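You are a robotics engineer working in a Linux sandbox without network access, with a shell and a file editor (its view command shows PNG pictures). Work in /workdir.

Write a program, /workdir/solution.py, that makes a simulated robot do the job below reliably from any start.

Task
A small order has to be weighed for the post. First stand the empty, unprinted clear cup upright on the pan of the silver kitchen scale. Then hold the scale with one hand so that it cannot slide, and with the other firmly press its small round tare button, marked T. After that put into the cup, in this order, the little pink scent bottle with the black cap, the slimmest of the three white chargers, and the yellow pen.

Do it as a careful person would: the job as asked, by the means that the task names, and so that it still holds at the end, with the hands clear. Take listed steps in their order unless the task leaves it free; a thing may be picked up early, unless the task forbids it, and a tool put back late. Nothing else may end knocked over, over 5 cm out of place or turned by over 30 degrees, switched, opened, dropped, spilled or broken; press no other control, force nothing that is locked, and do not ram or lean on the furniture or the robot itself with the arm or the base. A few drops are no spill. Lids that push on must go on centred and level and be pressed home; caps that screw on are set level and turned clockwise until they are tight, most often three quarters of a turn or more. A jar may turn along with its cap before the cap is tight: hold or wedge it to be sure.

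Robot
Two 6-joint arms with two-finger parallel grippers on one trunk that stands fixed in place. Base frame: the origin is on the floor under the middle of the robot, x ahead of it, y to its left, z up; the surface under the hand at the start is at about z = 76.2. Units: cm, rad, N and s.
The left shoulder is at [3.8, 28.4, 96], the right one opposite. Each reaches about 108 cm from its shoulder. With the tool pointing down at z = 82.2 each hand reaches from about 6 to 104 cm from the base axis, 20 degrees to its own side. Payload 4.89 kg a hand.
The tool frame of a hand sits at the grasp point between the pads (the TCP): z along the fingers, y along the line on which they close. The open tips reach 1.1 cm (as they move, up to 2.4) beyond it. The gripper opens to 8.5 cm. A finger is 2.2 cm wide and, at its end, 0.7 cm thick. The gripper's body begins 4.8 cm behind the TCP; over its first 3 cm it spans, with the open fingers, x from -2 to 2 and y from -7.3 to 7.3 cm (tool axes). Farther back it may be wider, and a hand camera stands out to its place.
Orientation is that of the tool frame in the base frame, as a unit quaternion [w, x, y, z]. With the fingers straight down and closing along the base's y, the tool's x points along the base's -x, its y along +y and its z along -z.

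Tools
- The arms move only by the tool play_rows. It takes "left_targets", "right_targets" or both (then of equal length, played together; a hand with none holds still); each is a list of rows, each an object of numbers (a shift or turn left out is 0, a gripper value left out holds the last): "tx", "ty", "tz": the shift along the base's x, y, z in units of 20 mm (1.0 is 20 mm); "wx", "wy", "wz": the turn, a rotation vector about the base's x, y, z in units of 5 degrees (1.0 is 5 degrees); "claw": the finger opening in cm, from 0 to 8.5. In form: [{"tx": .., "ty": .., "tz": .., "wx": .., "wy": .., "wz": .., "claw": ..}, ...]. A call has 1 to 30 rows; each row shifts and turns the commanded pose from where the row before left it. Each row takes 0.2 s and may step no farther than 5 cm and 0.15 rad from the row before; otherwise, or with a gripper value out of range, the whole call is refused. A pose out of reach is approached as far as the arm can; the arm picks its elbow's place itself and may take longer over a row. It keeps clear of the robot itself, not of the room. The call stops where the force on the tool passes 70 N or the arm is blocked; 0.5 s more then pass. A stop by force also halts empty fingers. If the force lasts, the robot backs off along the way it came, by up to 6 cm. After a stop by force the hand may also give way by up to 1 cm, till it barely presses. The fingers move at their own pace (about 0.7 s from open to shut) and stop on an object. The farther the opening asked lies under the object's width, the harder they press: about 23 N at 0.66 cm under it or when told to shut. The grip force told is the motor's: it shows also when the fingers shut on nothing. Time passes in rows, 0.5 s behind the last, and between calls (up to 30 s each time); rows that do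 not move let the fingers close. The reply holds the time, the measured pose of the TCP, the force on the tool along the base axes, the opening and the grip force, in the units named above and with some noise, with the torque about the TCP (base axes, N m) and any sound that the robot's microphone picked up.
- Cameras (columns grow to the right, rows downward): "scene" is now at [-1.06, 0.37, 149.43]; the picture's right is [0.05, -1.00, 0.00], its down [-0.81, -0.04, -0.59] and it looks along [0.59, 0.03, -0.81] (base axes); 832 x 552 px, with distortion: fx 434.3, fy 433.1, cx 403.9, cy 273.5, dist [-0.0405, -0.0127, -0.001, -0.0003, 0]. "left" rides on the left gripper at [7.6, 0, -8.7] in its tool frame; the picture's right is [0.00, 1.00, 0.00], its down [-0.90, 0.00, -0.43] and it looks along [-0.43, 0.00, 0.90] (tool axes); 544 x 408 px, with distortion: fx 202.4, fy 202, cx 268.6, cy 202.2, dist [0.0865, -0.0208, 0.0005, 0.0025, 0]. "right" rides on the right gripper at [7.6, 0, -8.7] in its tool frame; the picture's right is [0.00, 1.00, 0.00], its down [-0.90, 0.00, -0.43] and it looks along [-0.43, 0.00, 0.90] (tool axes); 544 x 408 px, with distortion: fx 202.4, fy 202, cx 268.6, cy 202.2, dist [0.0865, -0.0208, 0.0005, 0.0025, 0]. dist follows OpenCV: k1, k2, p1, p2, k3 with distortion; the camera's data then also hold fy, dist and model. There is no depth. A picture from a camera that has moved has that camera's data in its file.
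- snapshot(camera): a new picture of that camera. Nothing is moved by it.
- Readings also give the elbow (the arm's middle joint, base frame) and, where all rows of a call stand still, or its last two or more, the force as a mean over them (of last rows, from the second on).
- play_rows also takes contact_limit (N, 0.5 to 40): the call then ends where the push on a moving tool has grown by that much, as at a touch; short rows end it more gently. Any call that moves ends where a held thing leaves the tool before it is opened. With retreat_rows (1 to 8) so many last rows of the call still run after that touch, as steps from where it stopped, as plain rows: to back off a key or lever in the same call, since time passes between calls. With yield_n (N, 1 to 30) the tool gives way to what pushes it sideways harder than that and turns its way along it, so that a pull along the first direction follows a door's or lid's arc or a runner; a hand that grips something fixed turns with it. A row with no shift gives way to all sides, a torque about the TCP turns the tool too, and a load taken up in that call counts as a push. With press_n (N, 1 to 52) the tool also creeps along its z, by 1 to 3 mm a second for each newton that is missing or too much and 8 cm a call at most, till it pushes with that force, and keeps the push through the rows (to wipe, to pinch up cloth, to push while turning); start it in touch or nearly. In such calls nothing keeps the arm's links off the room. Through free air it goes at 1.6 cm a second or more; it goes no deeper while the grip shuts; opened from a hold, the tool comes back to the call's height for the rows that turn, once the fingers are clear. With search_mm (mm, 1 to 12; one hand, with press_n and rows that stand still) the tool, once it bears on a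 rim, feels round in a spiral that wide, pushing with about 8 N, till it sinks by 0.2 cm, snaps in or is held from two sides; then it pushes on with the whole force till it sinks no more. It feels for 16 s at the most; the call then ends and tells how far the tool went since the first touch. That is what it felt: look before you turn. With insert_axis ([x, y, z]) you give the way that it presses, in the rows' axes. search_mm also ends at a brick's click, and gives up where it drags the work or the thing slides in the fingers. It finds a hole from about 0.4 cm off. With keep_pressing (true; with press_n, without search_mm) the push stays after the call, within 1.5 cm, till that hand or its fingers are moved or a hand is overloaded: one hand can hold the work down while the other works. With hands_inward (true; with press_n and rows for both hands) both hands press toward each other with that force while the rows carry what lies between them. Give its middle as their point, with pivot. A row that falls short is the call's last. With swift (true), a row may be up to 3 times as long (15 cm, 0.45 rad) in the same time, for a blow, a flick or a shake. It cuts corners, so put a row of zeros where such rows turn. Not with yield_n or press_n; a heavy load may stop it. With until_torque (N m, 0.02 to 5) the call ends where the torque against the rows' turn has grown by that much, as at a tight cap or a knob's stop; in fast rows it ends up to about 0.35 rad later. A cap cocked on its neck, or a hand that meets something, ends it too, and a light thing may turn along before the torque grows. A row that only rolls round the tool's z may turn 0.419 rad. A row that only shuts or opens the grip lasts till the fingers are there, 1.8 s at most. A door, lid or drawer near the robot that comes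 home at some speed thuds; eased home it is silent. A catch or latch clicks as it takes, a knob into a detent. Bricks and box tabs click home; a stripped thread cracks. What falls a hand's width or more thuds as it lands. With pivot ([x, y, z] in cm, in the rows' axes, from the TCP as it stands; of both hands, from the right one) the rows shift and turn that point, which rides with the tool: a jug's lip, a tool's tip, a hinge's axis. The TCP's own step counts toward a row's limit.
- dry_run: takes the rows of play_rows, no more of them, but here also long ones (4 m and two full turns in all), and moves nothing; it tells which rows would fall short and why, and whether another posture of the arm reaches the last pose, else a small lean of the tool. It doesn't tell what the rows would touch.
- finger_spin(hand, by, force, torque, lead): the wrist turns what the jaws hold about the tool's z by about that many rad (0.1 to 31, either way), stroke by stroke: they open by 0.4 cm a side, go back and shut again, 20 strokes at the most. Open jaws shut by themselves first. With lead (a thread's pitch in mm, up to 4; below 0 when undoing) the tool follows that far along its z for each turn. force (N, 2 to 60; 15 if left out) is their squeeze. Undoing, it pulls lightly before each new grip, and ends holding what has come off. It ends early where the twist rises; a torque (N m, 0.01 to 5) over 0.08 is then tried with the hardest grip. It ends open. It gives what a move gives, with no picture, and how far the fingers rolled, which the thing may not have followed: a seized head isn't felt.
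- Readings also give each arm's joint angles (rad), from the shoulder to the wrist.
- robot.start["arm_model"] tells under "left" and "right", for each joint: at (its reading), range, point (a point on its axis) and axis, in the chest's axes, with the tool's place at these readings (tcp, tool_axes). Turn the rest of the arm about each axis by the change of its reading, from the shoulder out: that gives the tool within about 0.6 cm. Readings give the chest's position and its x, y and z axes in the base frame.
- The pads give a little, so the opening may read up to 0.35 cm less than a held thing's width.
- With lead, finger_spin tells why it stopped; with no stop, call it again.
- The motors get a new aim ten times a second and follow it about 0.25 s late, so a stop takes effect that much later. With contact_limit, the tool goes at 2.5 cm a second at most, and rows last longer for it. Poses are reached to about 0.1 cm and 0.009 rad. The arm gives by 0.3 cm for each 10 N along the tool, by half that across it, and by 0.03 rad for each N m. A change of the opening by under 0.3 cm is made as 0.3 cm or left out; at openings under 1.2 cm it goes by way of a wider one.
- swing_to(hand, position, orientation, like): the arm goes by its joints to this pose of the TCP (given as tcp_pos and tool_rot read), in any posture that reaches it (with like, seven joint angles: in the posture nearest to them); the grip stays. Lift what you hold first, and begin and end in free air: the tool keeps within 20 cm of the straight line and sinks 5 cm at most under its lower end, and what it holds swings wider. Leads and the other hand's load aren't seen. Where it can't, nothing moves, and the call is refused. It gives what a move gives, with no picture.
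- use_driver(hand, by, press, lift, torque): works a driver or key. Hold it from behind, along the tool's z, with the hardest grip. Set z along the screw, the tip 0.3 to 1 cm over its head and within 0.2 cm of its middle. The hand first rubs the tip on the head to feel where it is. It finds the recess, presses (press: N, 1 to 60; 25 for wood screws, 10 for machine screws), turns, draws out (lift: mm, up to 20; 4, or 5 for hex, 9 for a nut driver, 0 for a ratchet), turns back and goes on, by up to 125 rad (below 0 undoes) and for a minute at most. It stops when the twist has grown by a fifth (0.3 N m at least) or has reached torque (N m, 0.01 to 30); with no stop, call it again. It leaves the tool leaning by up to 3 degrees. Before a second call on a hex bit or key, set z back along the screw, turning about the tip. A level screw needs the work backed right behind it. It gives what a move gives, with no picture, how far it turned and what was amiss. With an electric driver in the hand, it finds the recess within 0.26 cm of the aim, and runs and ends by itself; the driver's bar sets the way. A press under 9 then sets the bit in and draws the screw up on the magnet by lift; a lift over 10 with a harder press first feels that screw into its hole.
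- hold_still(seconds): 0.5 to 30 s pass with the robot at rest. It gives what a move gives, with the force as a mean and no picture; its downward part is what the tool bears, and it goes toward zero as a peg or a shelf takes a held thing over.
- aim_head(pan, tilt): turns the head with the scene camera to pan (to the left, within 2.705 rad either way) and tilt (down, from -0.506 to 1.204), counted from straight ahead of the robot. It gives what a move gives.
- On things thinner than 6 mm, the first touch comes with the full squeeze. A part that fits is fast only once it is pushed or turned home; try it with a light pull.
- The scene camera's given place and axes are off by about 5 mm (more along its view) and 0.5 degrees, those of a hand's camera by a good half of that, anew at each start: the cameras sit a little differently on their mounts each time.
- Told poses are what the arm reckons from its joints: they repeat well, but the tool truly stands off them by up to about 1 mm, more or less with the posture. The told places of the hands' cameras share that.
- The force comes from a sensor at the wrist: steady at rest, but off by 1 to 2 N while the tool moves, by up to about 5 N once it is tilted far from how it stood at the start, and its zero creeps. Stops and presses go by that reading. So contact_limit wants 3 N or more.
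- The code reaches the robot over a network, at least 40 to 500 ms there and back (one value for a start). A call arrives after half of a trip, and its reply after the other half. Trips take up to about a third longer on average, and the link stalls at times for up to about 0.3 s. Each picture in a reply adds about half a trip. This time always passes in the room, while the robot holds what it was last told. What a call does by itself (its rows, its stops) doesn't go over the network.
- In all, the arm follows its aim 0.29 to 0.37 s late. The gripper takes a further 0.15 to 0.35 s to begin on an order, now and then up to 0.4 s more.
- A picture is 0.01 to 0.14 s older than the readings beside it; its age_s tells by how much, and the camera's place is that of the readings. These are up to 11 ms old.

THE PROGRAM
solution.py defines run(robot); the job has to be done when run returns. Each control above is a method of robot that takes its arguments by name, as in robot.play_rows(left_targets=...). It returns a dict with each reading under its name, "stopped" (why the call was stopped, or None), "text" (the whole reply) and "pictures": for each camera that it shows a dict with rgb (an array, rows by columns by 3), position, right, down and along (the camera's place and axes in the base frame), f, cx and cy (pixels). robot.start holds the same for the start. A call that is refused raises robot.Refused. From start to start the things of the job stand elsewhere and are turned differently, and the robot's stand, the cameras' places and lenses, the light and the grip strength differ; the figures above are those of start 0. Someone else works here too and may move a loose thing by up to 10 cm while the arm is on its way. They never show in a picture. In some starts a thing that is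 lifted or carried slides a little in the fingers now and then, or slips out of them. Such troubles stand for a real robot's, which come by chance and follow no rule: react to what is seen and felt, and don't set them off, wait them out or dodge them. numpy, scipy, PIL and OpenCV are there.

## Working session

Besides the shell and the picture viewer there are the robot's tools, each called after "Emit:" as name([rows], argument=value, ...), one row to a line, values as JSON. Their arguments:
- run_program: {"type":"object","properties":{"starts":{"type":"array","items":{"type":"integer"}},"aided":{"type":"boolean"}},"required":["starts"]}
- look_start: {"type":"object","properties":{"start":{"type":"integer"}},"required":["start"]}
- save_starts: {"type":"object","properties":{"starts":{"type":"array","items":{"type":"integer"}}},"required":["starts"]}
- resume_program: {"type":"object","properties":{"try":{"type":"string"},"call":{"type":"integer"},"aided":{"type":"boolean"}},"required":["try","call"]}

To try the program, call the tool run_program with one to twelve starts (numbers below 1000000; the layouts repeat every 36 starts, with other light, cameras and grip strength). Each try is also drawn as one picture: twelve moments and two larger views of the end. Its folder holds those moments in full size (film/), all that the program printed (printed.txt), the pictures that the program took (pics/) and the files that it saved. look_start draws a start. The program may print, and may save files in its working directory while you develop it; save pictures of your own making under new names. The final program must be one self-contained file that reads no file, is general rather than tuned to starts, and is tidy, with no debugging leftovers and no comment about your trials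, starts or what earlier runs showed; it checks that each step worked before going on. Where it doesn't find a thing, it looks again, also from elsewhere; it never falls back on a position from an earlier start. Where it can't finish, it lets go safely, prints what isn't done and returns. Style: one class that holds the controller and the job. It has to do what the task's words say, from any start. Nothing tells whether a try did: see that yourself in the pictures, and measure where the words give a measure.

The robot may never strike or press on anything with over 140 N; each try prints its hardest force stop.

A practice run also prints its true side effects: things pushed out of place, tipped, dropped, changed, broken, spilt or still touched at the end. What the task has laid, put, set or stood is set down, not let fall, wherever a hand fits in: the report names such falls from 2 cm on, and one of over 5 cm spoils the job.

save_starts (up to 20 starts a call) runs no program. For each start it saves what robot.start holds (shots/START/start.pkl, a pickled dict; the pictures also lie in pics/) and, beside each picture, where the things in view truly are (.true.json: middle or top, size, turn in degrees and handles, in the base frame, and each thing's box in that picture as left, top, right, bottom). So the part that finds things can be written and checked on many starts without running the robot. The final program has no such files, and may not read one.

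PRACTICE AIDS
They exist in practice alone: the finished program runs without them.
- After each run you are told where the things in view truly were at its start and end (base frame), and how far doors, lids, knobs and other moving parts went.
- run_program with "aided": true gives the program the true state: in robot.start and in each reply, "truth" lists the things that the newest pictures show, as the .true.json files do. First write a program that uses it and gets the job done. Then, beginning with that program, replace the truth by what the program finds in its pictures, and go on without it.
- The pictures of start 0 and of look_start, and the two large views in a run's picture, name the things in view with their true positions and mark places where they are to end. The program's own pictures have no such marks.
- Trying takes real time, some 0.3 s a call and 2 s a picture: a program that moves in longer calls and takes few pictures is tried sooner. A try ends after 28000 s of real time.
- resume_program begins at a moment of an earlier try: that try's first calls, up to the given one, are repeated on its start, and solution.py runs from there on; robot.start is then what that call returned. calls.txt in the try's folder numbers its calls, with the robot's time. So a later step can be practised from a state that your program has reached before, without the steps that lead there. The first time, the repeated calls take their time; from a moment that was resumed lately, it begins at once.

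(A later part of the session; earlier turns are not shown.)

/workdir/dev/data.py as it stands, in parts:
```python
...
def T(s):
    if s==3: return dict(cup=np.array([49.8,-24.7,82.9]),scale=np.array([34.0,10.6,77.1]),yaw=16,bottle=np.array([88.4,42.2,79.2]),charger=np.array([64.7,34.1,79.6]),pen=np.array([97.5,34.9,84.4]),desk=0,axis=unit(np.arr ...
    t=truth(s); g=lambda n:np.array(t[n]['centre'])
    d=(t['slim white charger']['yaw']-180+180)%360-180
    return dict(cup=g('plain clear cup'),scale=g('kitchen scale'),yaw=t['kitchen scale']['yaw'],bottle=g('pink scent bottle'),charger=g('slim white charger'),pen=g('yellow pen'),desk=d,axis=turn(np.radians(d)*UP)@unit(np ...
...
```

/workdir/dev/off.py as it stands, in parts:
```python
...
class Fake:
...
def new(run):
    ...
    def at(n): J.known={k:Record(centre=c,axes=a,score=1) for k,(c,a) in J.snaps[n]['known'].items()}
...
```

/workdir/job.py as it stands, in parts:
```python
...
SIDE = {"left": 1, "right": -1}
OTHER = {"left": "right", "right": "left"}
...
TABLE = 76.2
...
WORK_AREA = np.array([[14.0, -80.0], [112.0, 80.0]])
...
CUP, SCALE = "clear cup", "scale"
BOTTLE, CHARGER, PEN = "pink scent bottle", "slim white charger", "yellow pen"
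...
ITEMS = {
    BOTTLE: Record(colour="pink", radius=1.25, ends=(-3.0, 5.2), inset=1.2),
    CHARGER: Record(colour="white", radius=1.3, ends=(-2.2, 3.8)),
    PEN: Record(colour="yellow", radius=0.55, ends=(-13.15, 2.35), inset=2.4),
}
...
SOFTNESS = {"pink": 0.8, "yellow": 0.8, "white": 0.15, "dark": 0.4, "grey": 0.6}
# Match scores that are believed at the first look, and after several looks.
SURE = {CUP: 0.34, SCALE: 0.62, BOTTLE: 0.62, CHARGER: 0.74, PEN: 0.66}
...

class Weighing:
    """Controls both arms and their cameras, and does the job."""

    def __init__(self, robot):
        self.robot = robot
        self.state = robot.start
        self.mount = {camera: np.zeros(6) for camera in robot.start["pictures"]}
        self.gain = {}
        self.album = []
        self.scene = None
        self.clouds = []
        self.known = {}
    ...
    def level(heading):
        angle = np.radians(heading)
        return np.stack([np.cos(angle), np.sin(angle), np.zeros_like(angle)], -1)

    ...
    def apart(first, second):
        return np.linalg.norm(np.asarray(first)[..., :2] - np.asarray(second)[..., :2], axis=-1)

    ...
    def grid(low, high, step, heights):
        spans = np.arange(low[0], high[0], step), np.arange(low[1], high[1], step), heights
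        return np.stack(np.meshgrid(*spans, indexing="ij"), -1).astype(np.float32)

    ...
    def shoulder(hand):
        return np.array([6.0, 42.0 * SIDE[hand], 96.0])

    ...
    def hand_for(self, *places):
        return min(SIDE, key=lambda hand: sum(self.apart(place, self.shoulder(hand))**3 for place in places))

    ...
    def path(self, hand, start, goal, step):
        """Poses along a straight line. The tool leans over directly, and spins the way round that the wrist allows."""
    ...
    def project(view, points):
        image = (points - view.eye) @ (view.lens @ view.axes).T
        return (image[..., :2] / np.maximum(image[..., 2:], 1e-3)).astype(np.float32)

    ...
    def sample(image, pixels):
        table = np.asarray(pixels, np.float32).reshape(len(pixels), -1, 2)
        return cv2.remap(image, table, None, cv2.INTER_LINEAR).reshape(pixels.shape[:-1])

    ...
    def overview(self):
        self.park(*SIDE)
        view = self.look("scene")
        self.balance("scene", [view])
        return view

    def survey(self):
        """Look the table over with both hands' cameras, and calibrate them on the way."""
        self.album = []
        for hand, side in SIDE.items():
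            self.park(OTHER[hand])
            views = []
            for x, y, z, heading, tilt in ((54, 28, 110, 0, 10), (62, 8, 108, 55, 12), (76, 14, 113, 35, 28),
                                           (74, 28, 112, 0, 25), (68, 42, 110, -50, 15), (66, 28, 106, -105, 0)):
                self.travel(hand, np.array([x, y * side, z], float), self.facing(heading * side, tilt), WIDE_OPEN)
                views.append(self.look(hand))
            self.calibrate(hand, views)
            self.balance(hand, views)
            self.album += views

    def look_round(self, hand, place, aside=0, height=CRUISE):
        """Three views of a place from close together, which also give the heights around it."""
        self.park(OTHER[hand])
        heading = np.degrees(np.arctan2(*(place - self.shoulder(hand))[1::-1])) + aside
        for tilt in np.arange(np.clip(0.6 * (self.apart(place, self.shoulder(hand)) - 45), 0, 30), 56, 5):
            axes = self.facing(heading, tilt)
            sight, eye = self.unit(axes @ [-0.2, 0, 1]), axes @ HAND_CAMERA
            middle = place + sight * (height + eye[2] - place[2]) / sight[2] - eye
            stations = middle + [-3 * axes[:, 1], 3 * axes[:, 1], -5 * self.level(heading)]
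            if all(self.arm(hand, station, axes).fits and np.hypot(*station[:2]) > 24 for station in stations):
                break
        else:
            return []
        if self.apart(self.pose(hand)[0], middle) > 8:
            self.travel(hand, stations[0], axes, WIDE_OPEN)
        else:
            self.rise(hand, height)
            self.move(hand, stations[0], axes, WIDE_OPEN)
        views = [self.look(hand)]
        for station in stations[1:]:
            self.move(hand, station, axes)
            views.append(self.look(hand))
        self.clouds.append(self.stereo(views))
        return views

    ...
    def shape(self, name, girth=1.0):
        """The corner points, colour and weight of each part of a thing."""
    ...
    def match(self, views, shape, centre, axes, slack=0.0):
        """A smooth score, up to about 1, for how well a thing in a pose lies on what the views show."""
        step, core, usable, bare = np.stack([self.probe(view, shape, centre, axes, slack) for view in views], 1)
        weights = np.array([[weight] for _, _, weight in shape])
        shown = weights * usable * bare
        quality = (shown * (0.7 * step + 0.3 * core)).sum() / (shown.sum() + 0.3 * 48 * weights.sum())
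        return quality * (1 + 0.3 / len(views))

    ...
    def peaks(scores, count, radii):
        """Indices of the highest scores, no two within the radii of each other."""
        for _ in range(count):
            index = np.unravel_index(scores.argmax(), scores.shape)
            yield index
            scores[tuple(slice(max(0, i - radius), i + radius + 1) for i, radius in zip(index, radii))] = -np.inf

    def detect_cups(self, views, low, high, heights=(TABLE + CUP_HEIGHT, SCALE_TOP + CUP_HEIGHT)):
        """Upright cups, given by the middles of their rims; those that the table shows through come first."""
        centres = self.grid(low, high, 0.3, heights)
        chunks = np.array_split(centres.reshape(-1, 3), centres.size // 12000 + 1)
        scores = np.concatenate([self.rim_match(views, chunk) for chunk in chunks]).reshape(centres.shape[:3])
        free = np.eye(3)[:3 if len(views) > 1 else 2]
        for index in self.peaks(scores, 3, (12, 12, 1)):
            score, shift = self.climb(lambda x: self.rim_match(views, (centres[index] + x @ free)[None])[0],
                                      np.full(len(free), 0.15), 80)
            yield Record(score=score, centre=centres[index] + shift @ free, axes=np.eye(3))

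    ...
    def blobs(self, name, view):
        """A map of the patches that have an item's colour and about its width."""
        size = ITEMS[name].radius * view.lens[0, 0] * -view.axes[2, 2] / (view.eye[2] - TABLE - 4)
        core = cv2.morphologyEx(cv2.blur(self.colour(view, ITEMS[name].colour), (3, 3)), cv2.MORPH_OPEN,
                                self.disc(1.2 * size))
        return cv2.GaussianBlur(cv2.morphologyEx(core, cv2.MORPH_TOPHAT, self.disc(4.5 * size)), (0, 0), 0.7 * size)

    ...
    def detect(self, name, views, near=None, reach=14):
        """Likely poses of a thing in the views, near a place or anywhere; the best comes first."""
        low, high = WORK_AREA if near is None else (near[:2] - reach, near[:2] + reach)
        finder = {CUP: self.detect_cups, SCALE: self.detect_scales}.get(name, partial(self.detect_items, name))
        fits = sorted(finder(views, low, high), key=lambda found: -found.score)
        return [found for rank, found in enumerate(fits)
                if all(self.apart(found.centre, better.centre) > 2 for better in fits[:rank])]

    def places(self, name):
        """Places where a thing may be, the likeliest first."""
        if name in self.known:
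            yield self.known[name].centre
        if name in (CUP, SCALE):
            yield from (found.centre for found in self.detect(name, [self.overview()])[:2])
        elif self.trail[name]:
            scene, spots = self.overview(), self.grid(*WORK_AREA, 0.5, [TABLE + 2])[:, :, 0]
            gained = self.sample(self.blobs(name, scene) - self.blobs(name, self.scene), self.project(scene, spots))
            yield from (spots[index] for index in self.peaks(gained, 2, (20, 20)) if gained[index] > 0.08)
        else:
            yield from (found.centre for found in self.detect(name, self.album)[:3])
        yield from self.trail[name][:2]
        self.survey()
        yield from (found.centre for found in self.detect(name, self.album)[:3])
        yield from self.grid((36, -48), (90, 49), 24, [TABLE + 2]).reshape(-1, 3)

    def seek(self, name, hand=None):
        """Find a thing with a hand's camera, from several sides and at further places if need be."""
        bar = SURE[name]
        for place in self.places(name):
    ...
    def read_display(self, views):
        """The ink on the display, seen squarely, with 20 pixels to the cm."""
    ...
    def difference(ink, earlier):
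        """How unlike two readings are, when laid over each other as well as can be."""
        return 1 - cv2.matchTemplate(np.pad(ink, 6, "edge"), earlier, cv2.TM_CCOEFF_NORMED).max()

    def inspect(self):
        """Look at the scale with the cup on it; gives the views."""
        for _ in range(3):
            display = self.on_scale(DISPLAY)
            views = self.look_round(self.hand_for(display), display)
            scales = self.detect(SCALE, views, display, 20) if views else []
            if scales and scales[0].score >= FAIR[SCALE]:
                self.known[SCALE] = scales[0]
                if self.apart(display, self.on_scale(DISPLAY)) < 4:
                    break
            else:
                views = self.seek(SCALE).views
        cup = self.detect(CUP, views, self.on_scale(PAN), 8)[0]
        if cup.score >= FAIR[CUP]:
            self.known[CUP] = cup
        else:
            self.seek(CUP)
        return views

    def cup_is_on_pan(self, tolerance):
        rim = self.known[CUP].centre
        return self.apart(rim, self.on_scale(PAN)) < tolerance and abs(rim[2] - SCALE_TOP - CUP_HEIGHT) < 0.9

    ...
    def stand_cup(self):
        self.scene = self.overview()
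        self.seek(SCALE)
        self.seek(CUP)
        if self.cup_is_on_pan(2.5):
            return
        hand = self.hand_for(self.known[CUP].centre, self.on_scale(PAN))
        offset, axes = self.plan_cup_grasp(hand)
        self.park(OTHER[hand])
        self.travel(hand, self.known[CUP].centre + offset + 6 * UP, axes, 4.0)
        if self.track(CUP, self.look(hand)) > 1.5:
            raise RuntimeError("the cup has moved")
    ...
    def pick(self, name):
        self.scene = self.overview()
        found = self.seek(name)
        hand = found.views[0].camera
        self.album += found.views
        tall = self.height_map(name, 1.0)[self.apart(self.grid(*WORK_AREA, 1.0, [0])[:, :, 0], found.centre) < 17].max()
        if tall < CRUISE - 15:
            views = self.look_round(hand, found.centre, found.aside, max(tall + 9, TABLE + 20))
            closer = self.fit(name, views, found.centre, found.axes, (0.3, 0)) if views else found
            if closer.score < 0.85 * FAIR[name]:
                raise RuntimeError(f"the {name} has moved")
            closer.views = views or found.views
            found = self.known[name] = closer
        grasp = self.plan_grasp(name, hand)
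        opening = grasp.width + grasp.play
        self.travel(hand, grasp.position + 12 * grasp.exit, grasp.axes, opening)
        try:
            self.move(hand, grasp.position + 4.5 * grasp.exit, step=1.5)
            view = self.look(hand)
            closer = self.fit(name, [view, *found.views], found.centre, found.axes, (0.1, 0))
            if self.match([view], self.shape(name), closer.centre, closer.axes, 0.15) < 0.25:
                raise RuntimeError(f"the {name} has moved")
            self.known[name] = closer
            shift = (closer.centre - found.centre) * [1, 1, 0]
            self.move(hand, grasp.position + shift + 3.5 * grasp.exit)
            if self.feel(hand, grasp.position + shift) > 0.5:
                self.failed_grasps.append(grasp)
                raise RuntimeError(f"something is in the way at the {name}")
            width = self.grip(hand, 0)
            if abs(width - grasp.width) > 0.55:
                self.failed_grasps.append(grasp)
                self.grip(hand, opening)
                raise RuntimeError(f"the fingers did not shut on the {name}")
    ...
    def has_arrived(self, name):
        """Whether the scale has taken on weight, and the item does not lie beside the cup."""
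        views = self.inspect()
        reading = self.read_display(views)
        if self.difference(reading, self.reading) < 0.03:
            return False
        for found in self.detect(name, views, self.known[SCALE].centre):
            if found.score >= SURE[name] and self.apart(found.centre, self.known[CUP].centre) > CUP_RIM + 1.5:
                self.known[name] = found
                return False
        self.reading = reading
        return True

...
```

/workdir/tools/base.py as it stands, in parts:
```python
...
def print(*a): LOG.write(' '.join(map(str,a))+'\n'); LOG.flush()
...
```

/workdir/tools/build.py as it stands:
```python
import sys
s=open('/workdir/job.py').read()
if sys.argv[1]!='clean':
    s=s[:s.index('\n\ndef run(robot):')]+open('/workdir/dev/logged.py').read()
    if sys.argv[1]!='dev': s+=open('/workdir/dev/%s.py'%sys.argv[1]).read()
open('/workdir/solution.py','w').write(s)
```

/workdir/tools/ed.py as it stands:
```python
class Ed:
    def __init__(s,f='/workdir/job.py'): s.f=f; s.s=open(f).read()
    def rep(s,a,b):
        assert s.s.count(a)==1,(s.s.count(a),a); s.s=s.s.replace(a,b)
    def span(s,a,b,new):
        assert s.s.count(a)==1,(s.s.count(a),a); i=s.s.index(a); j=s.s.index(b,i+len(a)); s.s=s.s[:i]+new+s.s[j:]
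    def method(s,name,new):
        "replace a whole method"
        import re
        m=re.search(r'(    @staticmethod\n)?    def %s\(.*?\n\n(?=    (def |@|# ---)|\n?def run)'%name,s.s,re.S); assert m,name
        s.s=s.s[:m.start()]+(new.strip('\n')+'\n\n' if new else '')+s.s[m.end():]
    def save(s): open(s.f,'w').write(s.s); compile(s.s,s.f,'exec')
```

```bash
cd /workdir && python - <<'E'
import sys; sys.path.insert(0,'tools')
from ed import Ed
e=Ed()
e.span("# Match scores that are believed","\n\n\nclass Weighing",'''# Scores that are believed at once, and scores that are believed if nothing better turns up.
SURE = {CUP: 0.33, SCALE: 0.62, BOTTLE: 0.55, CHARGER: 0.68, PEN: 0.66}
FAIR = {CUP: 0.26, SCALE: 0.55, BOTTLE: 0.36, CHARGER: 0.48, PEN: 0.5}''')
e.rep('''        heading = np.degrees(np.arctan2(*(place - self.shoulder(hand))[1::-1])) + aside
        for tilt in np.arange(np.clip(0.6 * (self.apart(place, self.shoulder(hand)) - 45), 0, 30), 56, 5):
''','''        far = self.apart(place, self.shoulder(hand))
        # Tall things stand at the back, so far places are looked at from the middle of the table only.
        if far > 100 or (far > 80 and aside < 0):
            return []
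        heading = np.degrees(np.arctan2(*(place - self.shoulder(hand))[1::-1])) + SIDE[hand] * aside
        for tilt in np.arange(np.clip(0.6 * (far - 45), 0, 30), 56, 5):
''')
e.rep("stations = middle + [-3 * axes[:, 1], 3 * axes[:, 1], -5 * self.level(heading)]",
      "inward = -SIDE[hand] * axes[:, 1]\n            stations = middle + [5 * inward, -inward, 2 * inward - 5 * self.level(heading)]")
e.method('places','''
    def places(self, name):
        """Places where a thing may be, the likeliest first."""
        if name in self.known:
            yield self.known[name].centre
        if name in (CUP, SCALE):
            yield from (found.centre for found in self.detect(name, [self.overview()])[:2])
        elif self.trail[name]:
            scene, spots = self.overview(), self.grid(*WORK_AREA, 0.5, [TABLE + 2])[:, :, 0]
            gained = self.sample(self.blobs(name, scene) - self.blobs(name, self.scene), self.project(scene, spots))
            yield from (spots[index] for index in self.peaks(gained, 2, (20, 20)) if gained[index] > 0.08)
        else:
            yield from (found.centre for found in self.detect(name, self.album))
        yield from self.trail[name][:2]
        self.survey()
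        yield from (found.centre for found in self.detect(name, self.album))
        yield None
        yield from self.grid((36, -48), (90, 49), 24, [TABLE + 2]).reshape(-1, 3)
        yield None
''')
e.method('seek','''
    def sight(self, name, place, aside):
        """The best fit for a thing in a close look at a place."""
        hand = self.hand_for(place, *([self.known[CUP].centre] if name in ITEMS else []))
        views = self.look_round(hand, place, aside) or self.look_round(OTHER[hand], place, aside)
        found = self.detect(name, views, place)[0] if views else Record(score=0, centre=place)
        found.views, found.aside = views, aside
        return found

    def seek(self, name):
        """Find a thing with a hand's camera, from several sides and at further places if need be."""
        sightings = []
        for place in self.places(name):
            if place is None:
                best = max(sightings, key=lambda found: found.score)
                if best.score >= FAIR[name] and (found := self.sight(name, best.centre, best.aside)).score >= FAIR[name]:
                    self.known[name] = found
                    return found
                continue
            for aside in (0, 40, -40):
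                found = self.sight(name, place, aside)
                sightings.append(found)
                if found.score >= SURE[name]:
                    self.known[name] = found
                    return found
                if found.score >= 0.7 * FAIR[name]:
                    place = found.centre
                elif len(sightings) > 3:
                    break
        raise LookupError(f"the {name} is nowhere to be seen")
''')
e.rep("        self.album += found.views\n","")
e.rep("if self.difference(reading, self.reading) < 0.03:","if self.difference(reading, self.reading) < 0.07:")
e.rep('''            if self.match([view], self.shape(name), closer.centre, closer.axes, 0.15) < 0.25:''','''            if self.match([view], self.shape(name), closer.centre, closer.axes, 0.15) < 0.35:''')
e.rep('''            shift = (closer.centre - found.centre) * [1, 1, 0]
''','''            shift = closer.centre - found.centre
            shift[2] = max(shift[2], 0)
''')
e.rep('''"""Upright cups, given by the middles of their rims; those that the table shows through come first."""''','''"""Upright cups, given by the middles of their rims."""''')
e.rep('''        self.scene = self.overview()
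        self.seek(SCALE)
''','''        self.seek(SCALE)
''')
e.rep('''            self.album += views
''','''            self.album += views
        self.scene = self.overview()
''')
e.save()
E
python tools/build.py dev; cd dev; cat > t9.py <<'E'
from off import *
ims=[]
for run in ('013_start0','013_start17','013_start3','013_start4','012_start0','012_start17'):
    J=new(run); I=J.idx('inspect','look_round'); s=run; row=[]; R=[]
    for k in range(0,len(I),3):
        V=[J.v(n) for n in I[k:k+3]]; J.at(I[k]); ink=J.read_display(V); R.append(ink)
        cols=np.nonzero(ink.max(1)>.5*ink.max())[0]; s+=' | %.2f w%.2f d%.2f'%(ink.max(),np.ptp(cols)/20,J.difference(ink,R[-2]) if k else 0)
        row.append(np.clip(255-ink.T[::-1]/ink.max()*255,0,255))
    print(s); ims.append(np.hstack((row+[row[0]*0]*8)[:8]))
cv2.imwrite('/workdir/view/a.png',cv2.resize(np.vstack(ims),None,fx=1.5,fy=1.5))
E
python t9.py
```

```text
013_start0 | 0.21 w1.35 d0.00 | 0.19 w1.80 d0.03 | 0.16 w2.05 d0.45 | 0.16 w2.05 d0.62 | 0.17 w3.80 d0.20 | 0.16 w4.00 d0.21
013_start17 | 0.45 w3.75 d0.00 | 0.50 w3.55 d0.02 | 0.43 w2.75 d0.71 | 0.39 w4.00 d0.67
013_start3 | 0.65 w3.90 d0.00 | 0.70 w3.80 d0.02 | 0.64 w2.85 d0.70 | 0.63 w2.85 d0.02 | 0.66 w4.00 d0.69 | 0.65 w3.90 d0.18 | 0.71 w4.00 d0.15
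013_start4 | 0.38 w3.80 d0.00 | 0.35 w3.90 d0.01 | 0.33 w2.85 d0.63 | 0.32 w4.05 d0.59 | 0.38 w3.90 d0.17 | 0.36 w3.95 d0.15
012_start0 | 0.18 w1.30 d0.00 | 0.15 w2.20 d0.47 | 0.15 w4.10 d0.67 | 0.17 w4.10 d0.32
012_start17 | 0.45 w3.70 d0.00 | 0.47 w3.80 d0.03 | 0.43 w3.80 d0.02 | 0.46 w3.80 d0.03 | 0.48 w3.70 d0.03 | 0.49 w3.65 d0.03[ WARN:0@13.249] global loadsave.cpp:1063 imwrite_ Unsupported depth image for selected encoder is fallbacked to CV_8U.
```

View /workdir/view/a.png

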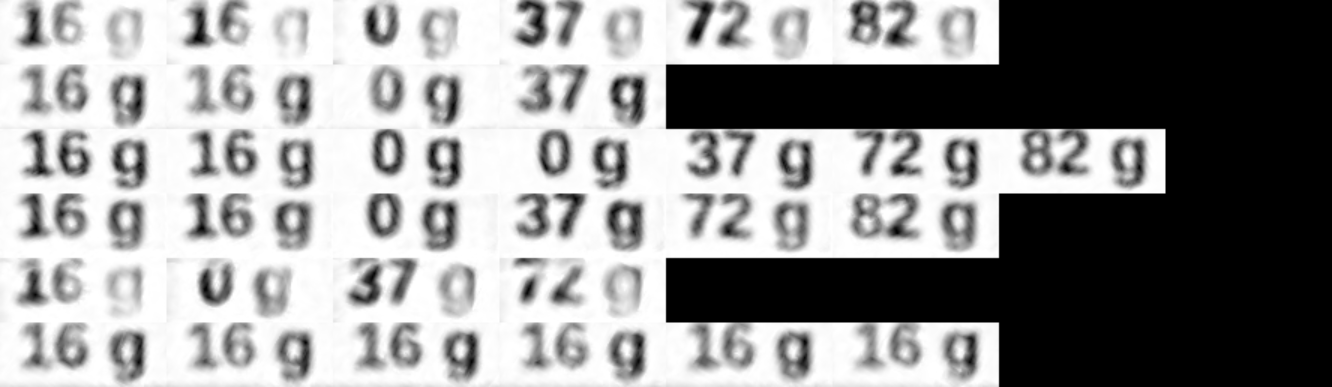

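```bash
cd /workdir && python - <<'E'
import sys; sys.path.insert(0,'tools')
from ed import Ed
e=Ed()
e.method('shows_zero','''
    def shows_zero(self, ink):
        """Whether the text has changed and is as short as "0 g"; the cup alone takes two digits."""
        columns = np.nonzero(ink.max(1) > 0.5 * ink.max())[0]
        return np.ptp(columns) < 20 * 3.4 and self.difference(ink, self.untared) > 0.15
''')
e.rep("        self.reading = None\n","        self.untared = None\n        self.reading = None\n")
e.rep('''        self.inspect()
        if not self.cup_is_on_pan(3.5):
            self.stand_cup()
        holder''','''        views = self.inspect()
        if not self.cup_is_on_pan(3.5):
            self.stand_cup()
            views = self.inspect()
        if self.untared is None:
            self.untared = self.read_display(views)
        holder''')
e.save()
E
python tools/build.py dev
```

```text
(no output)
```

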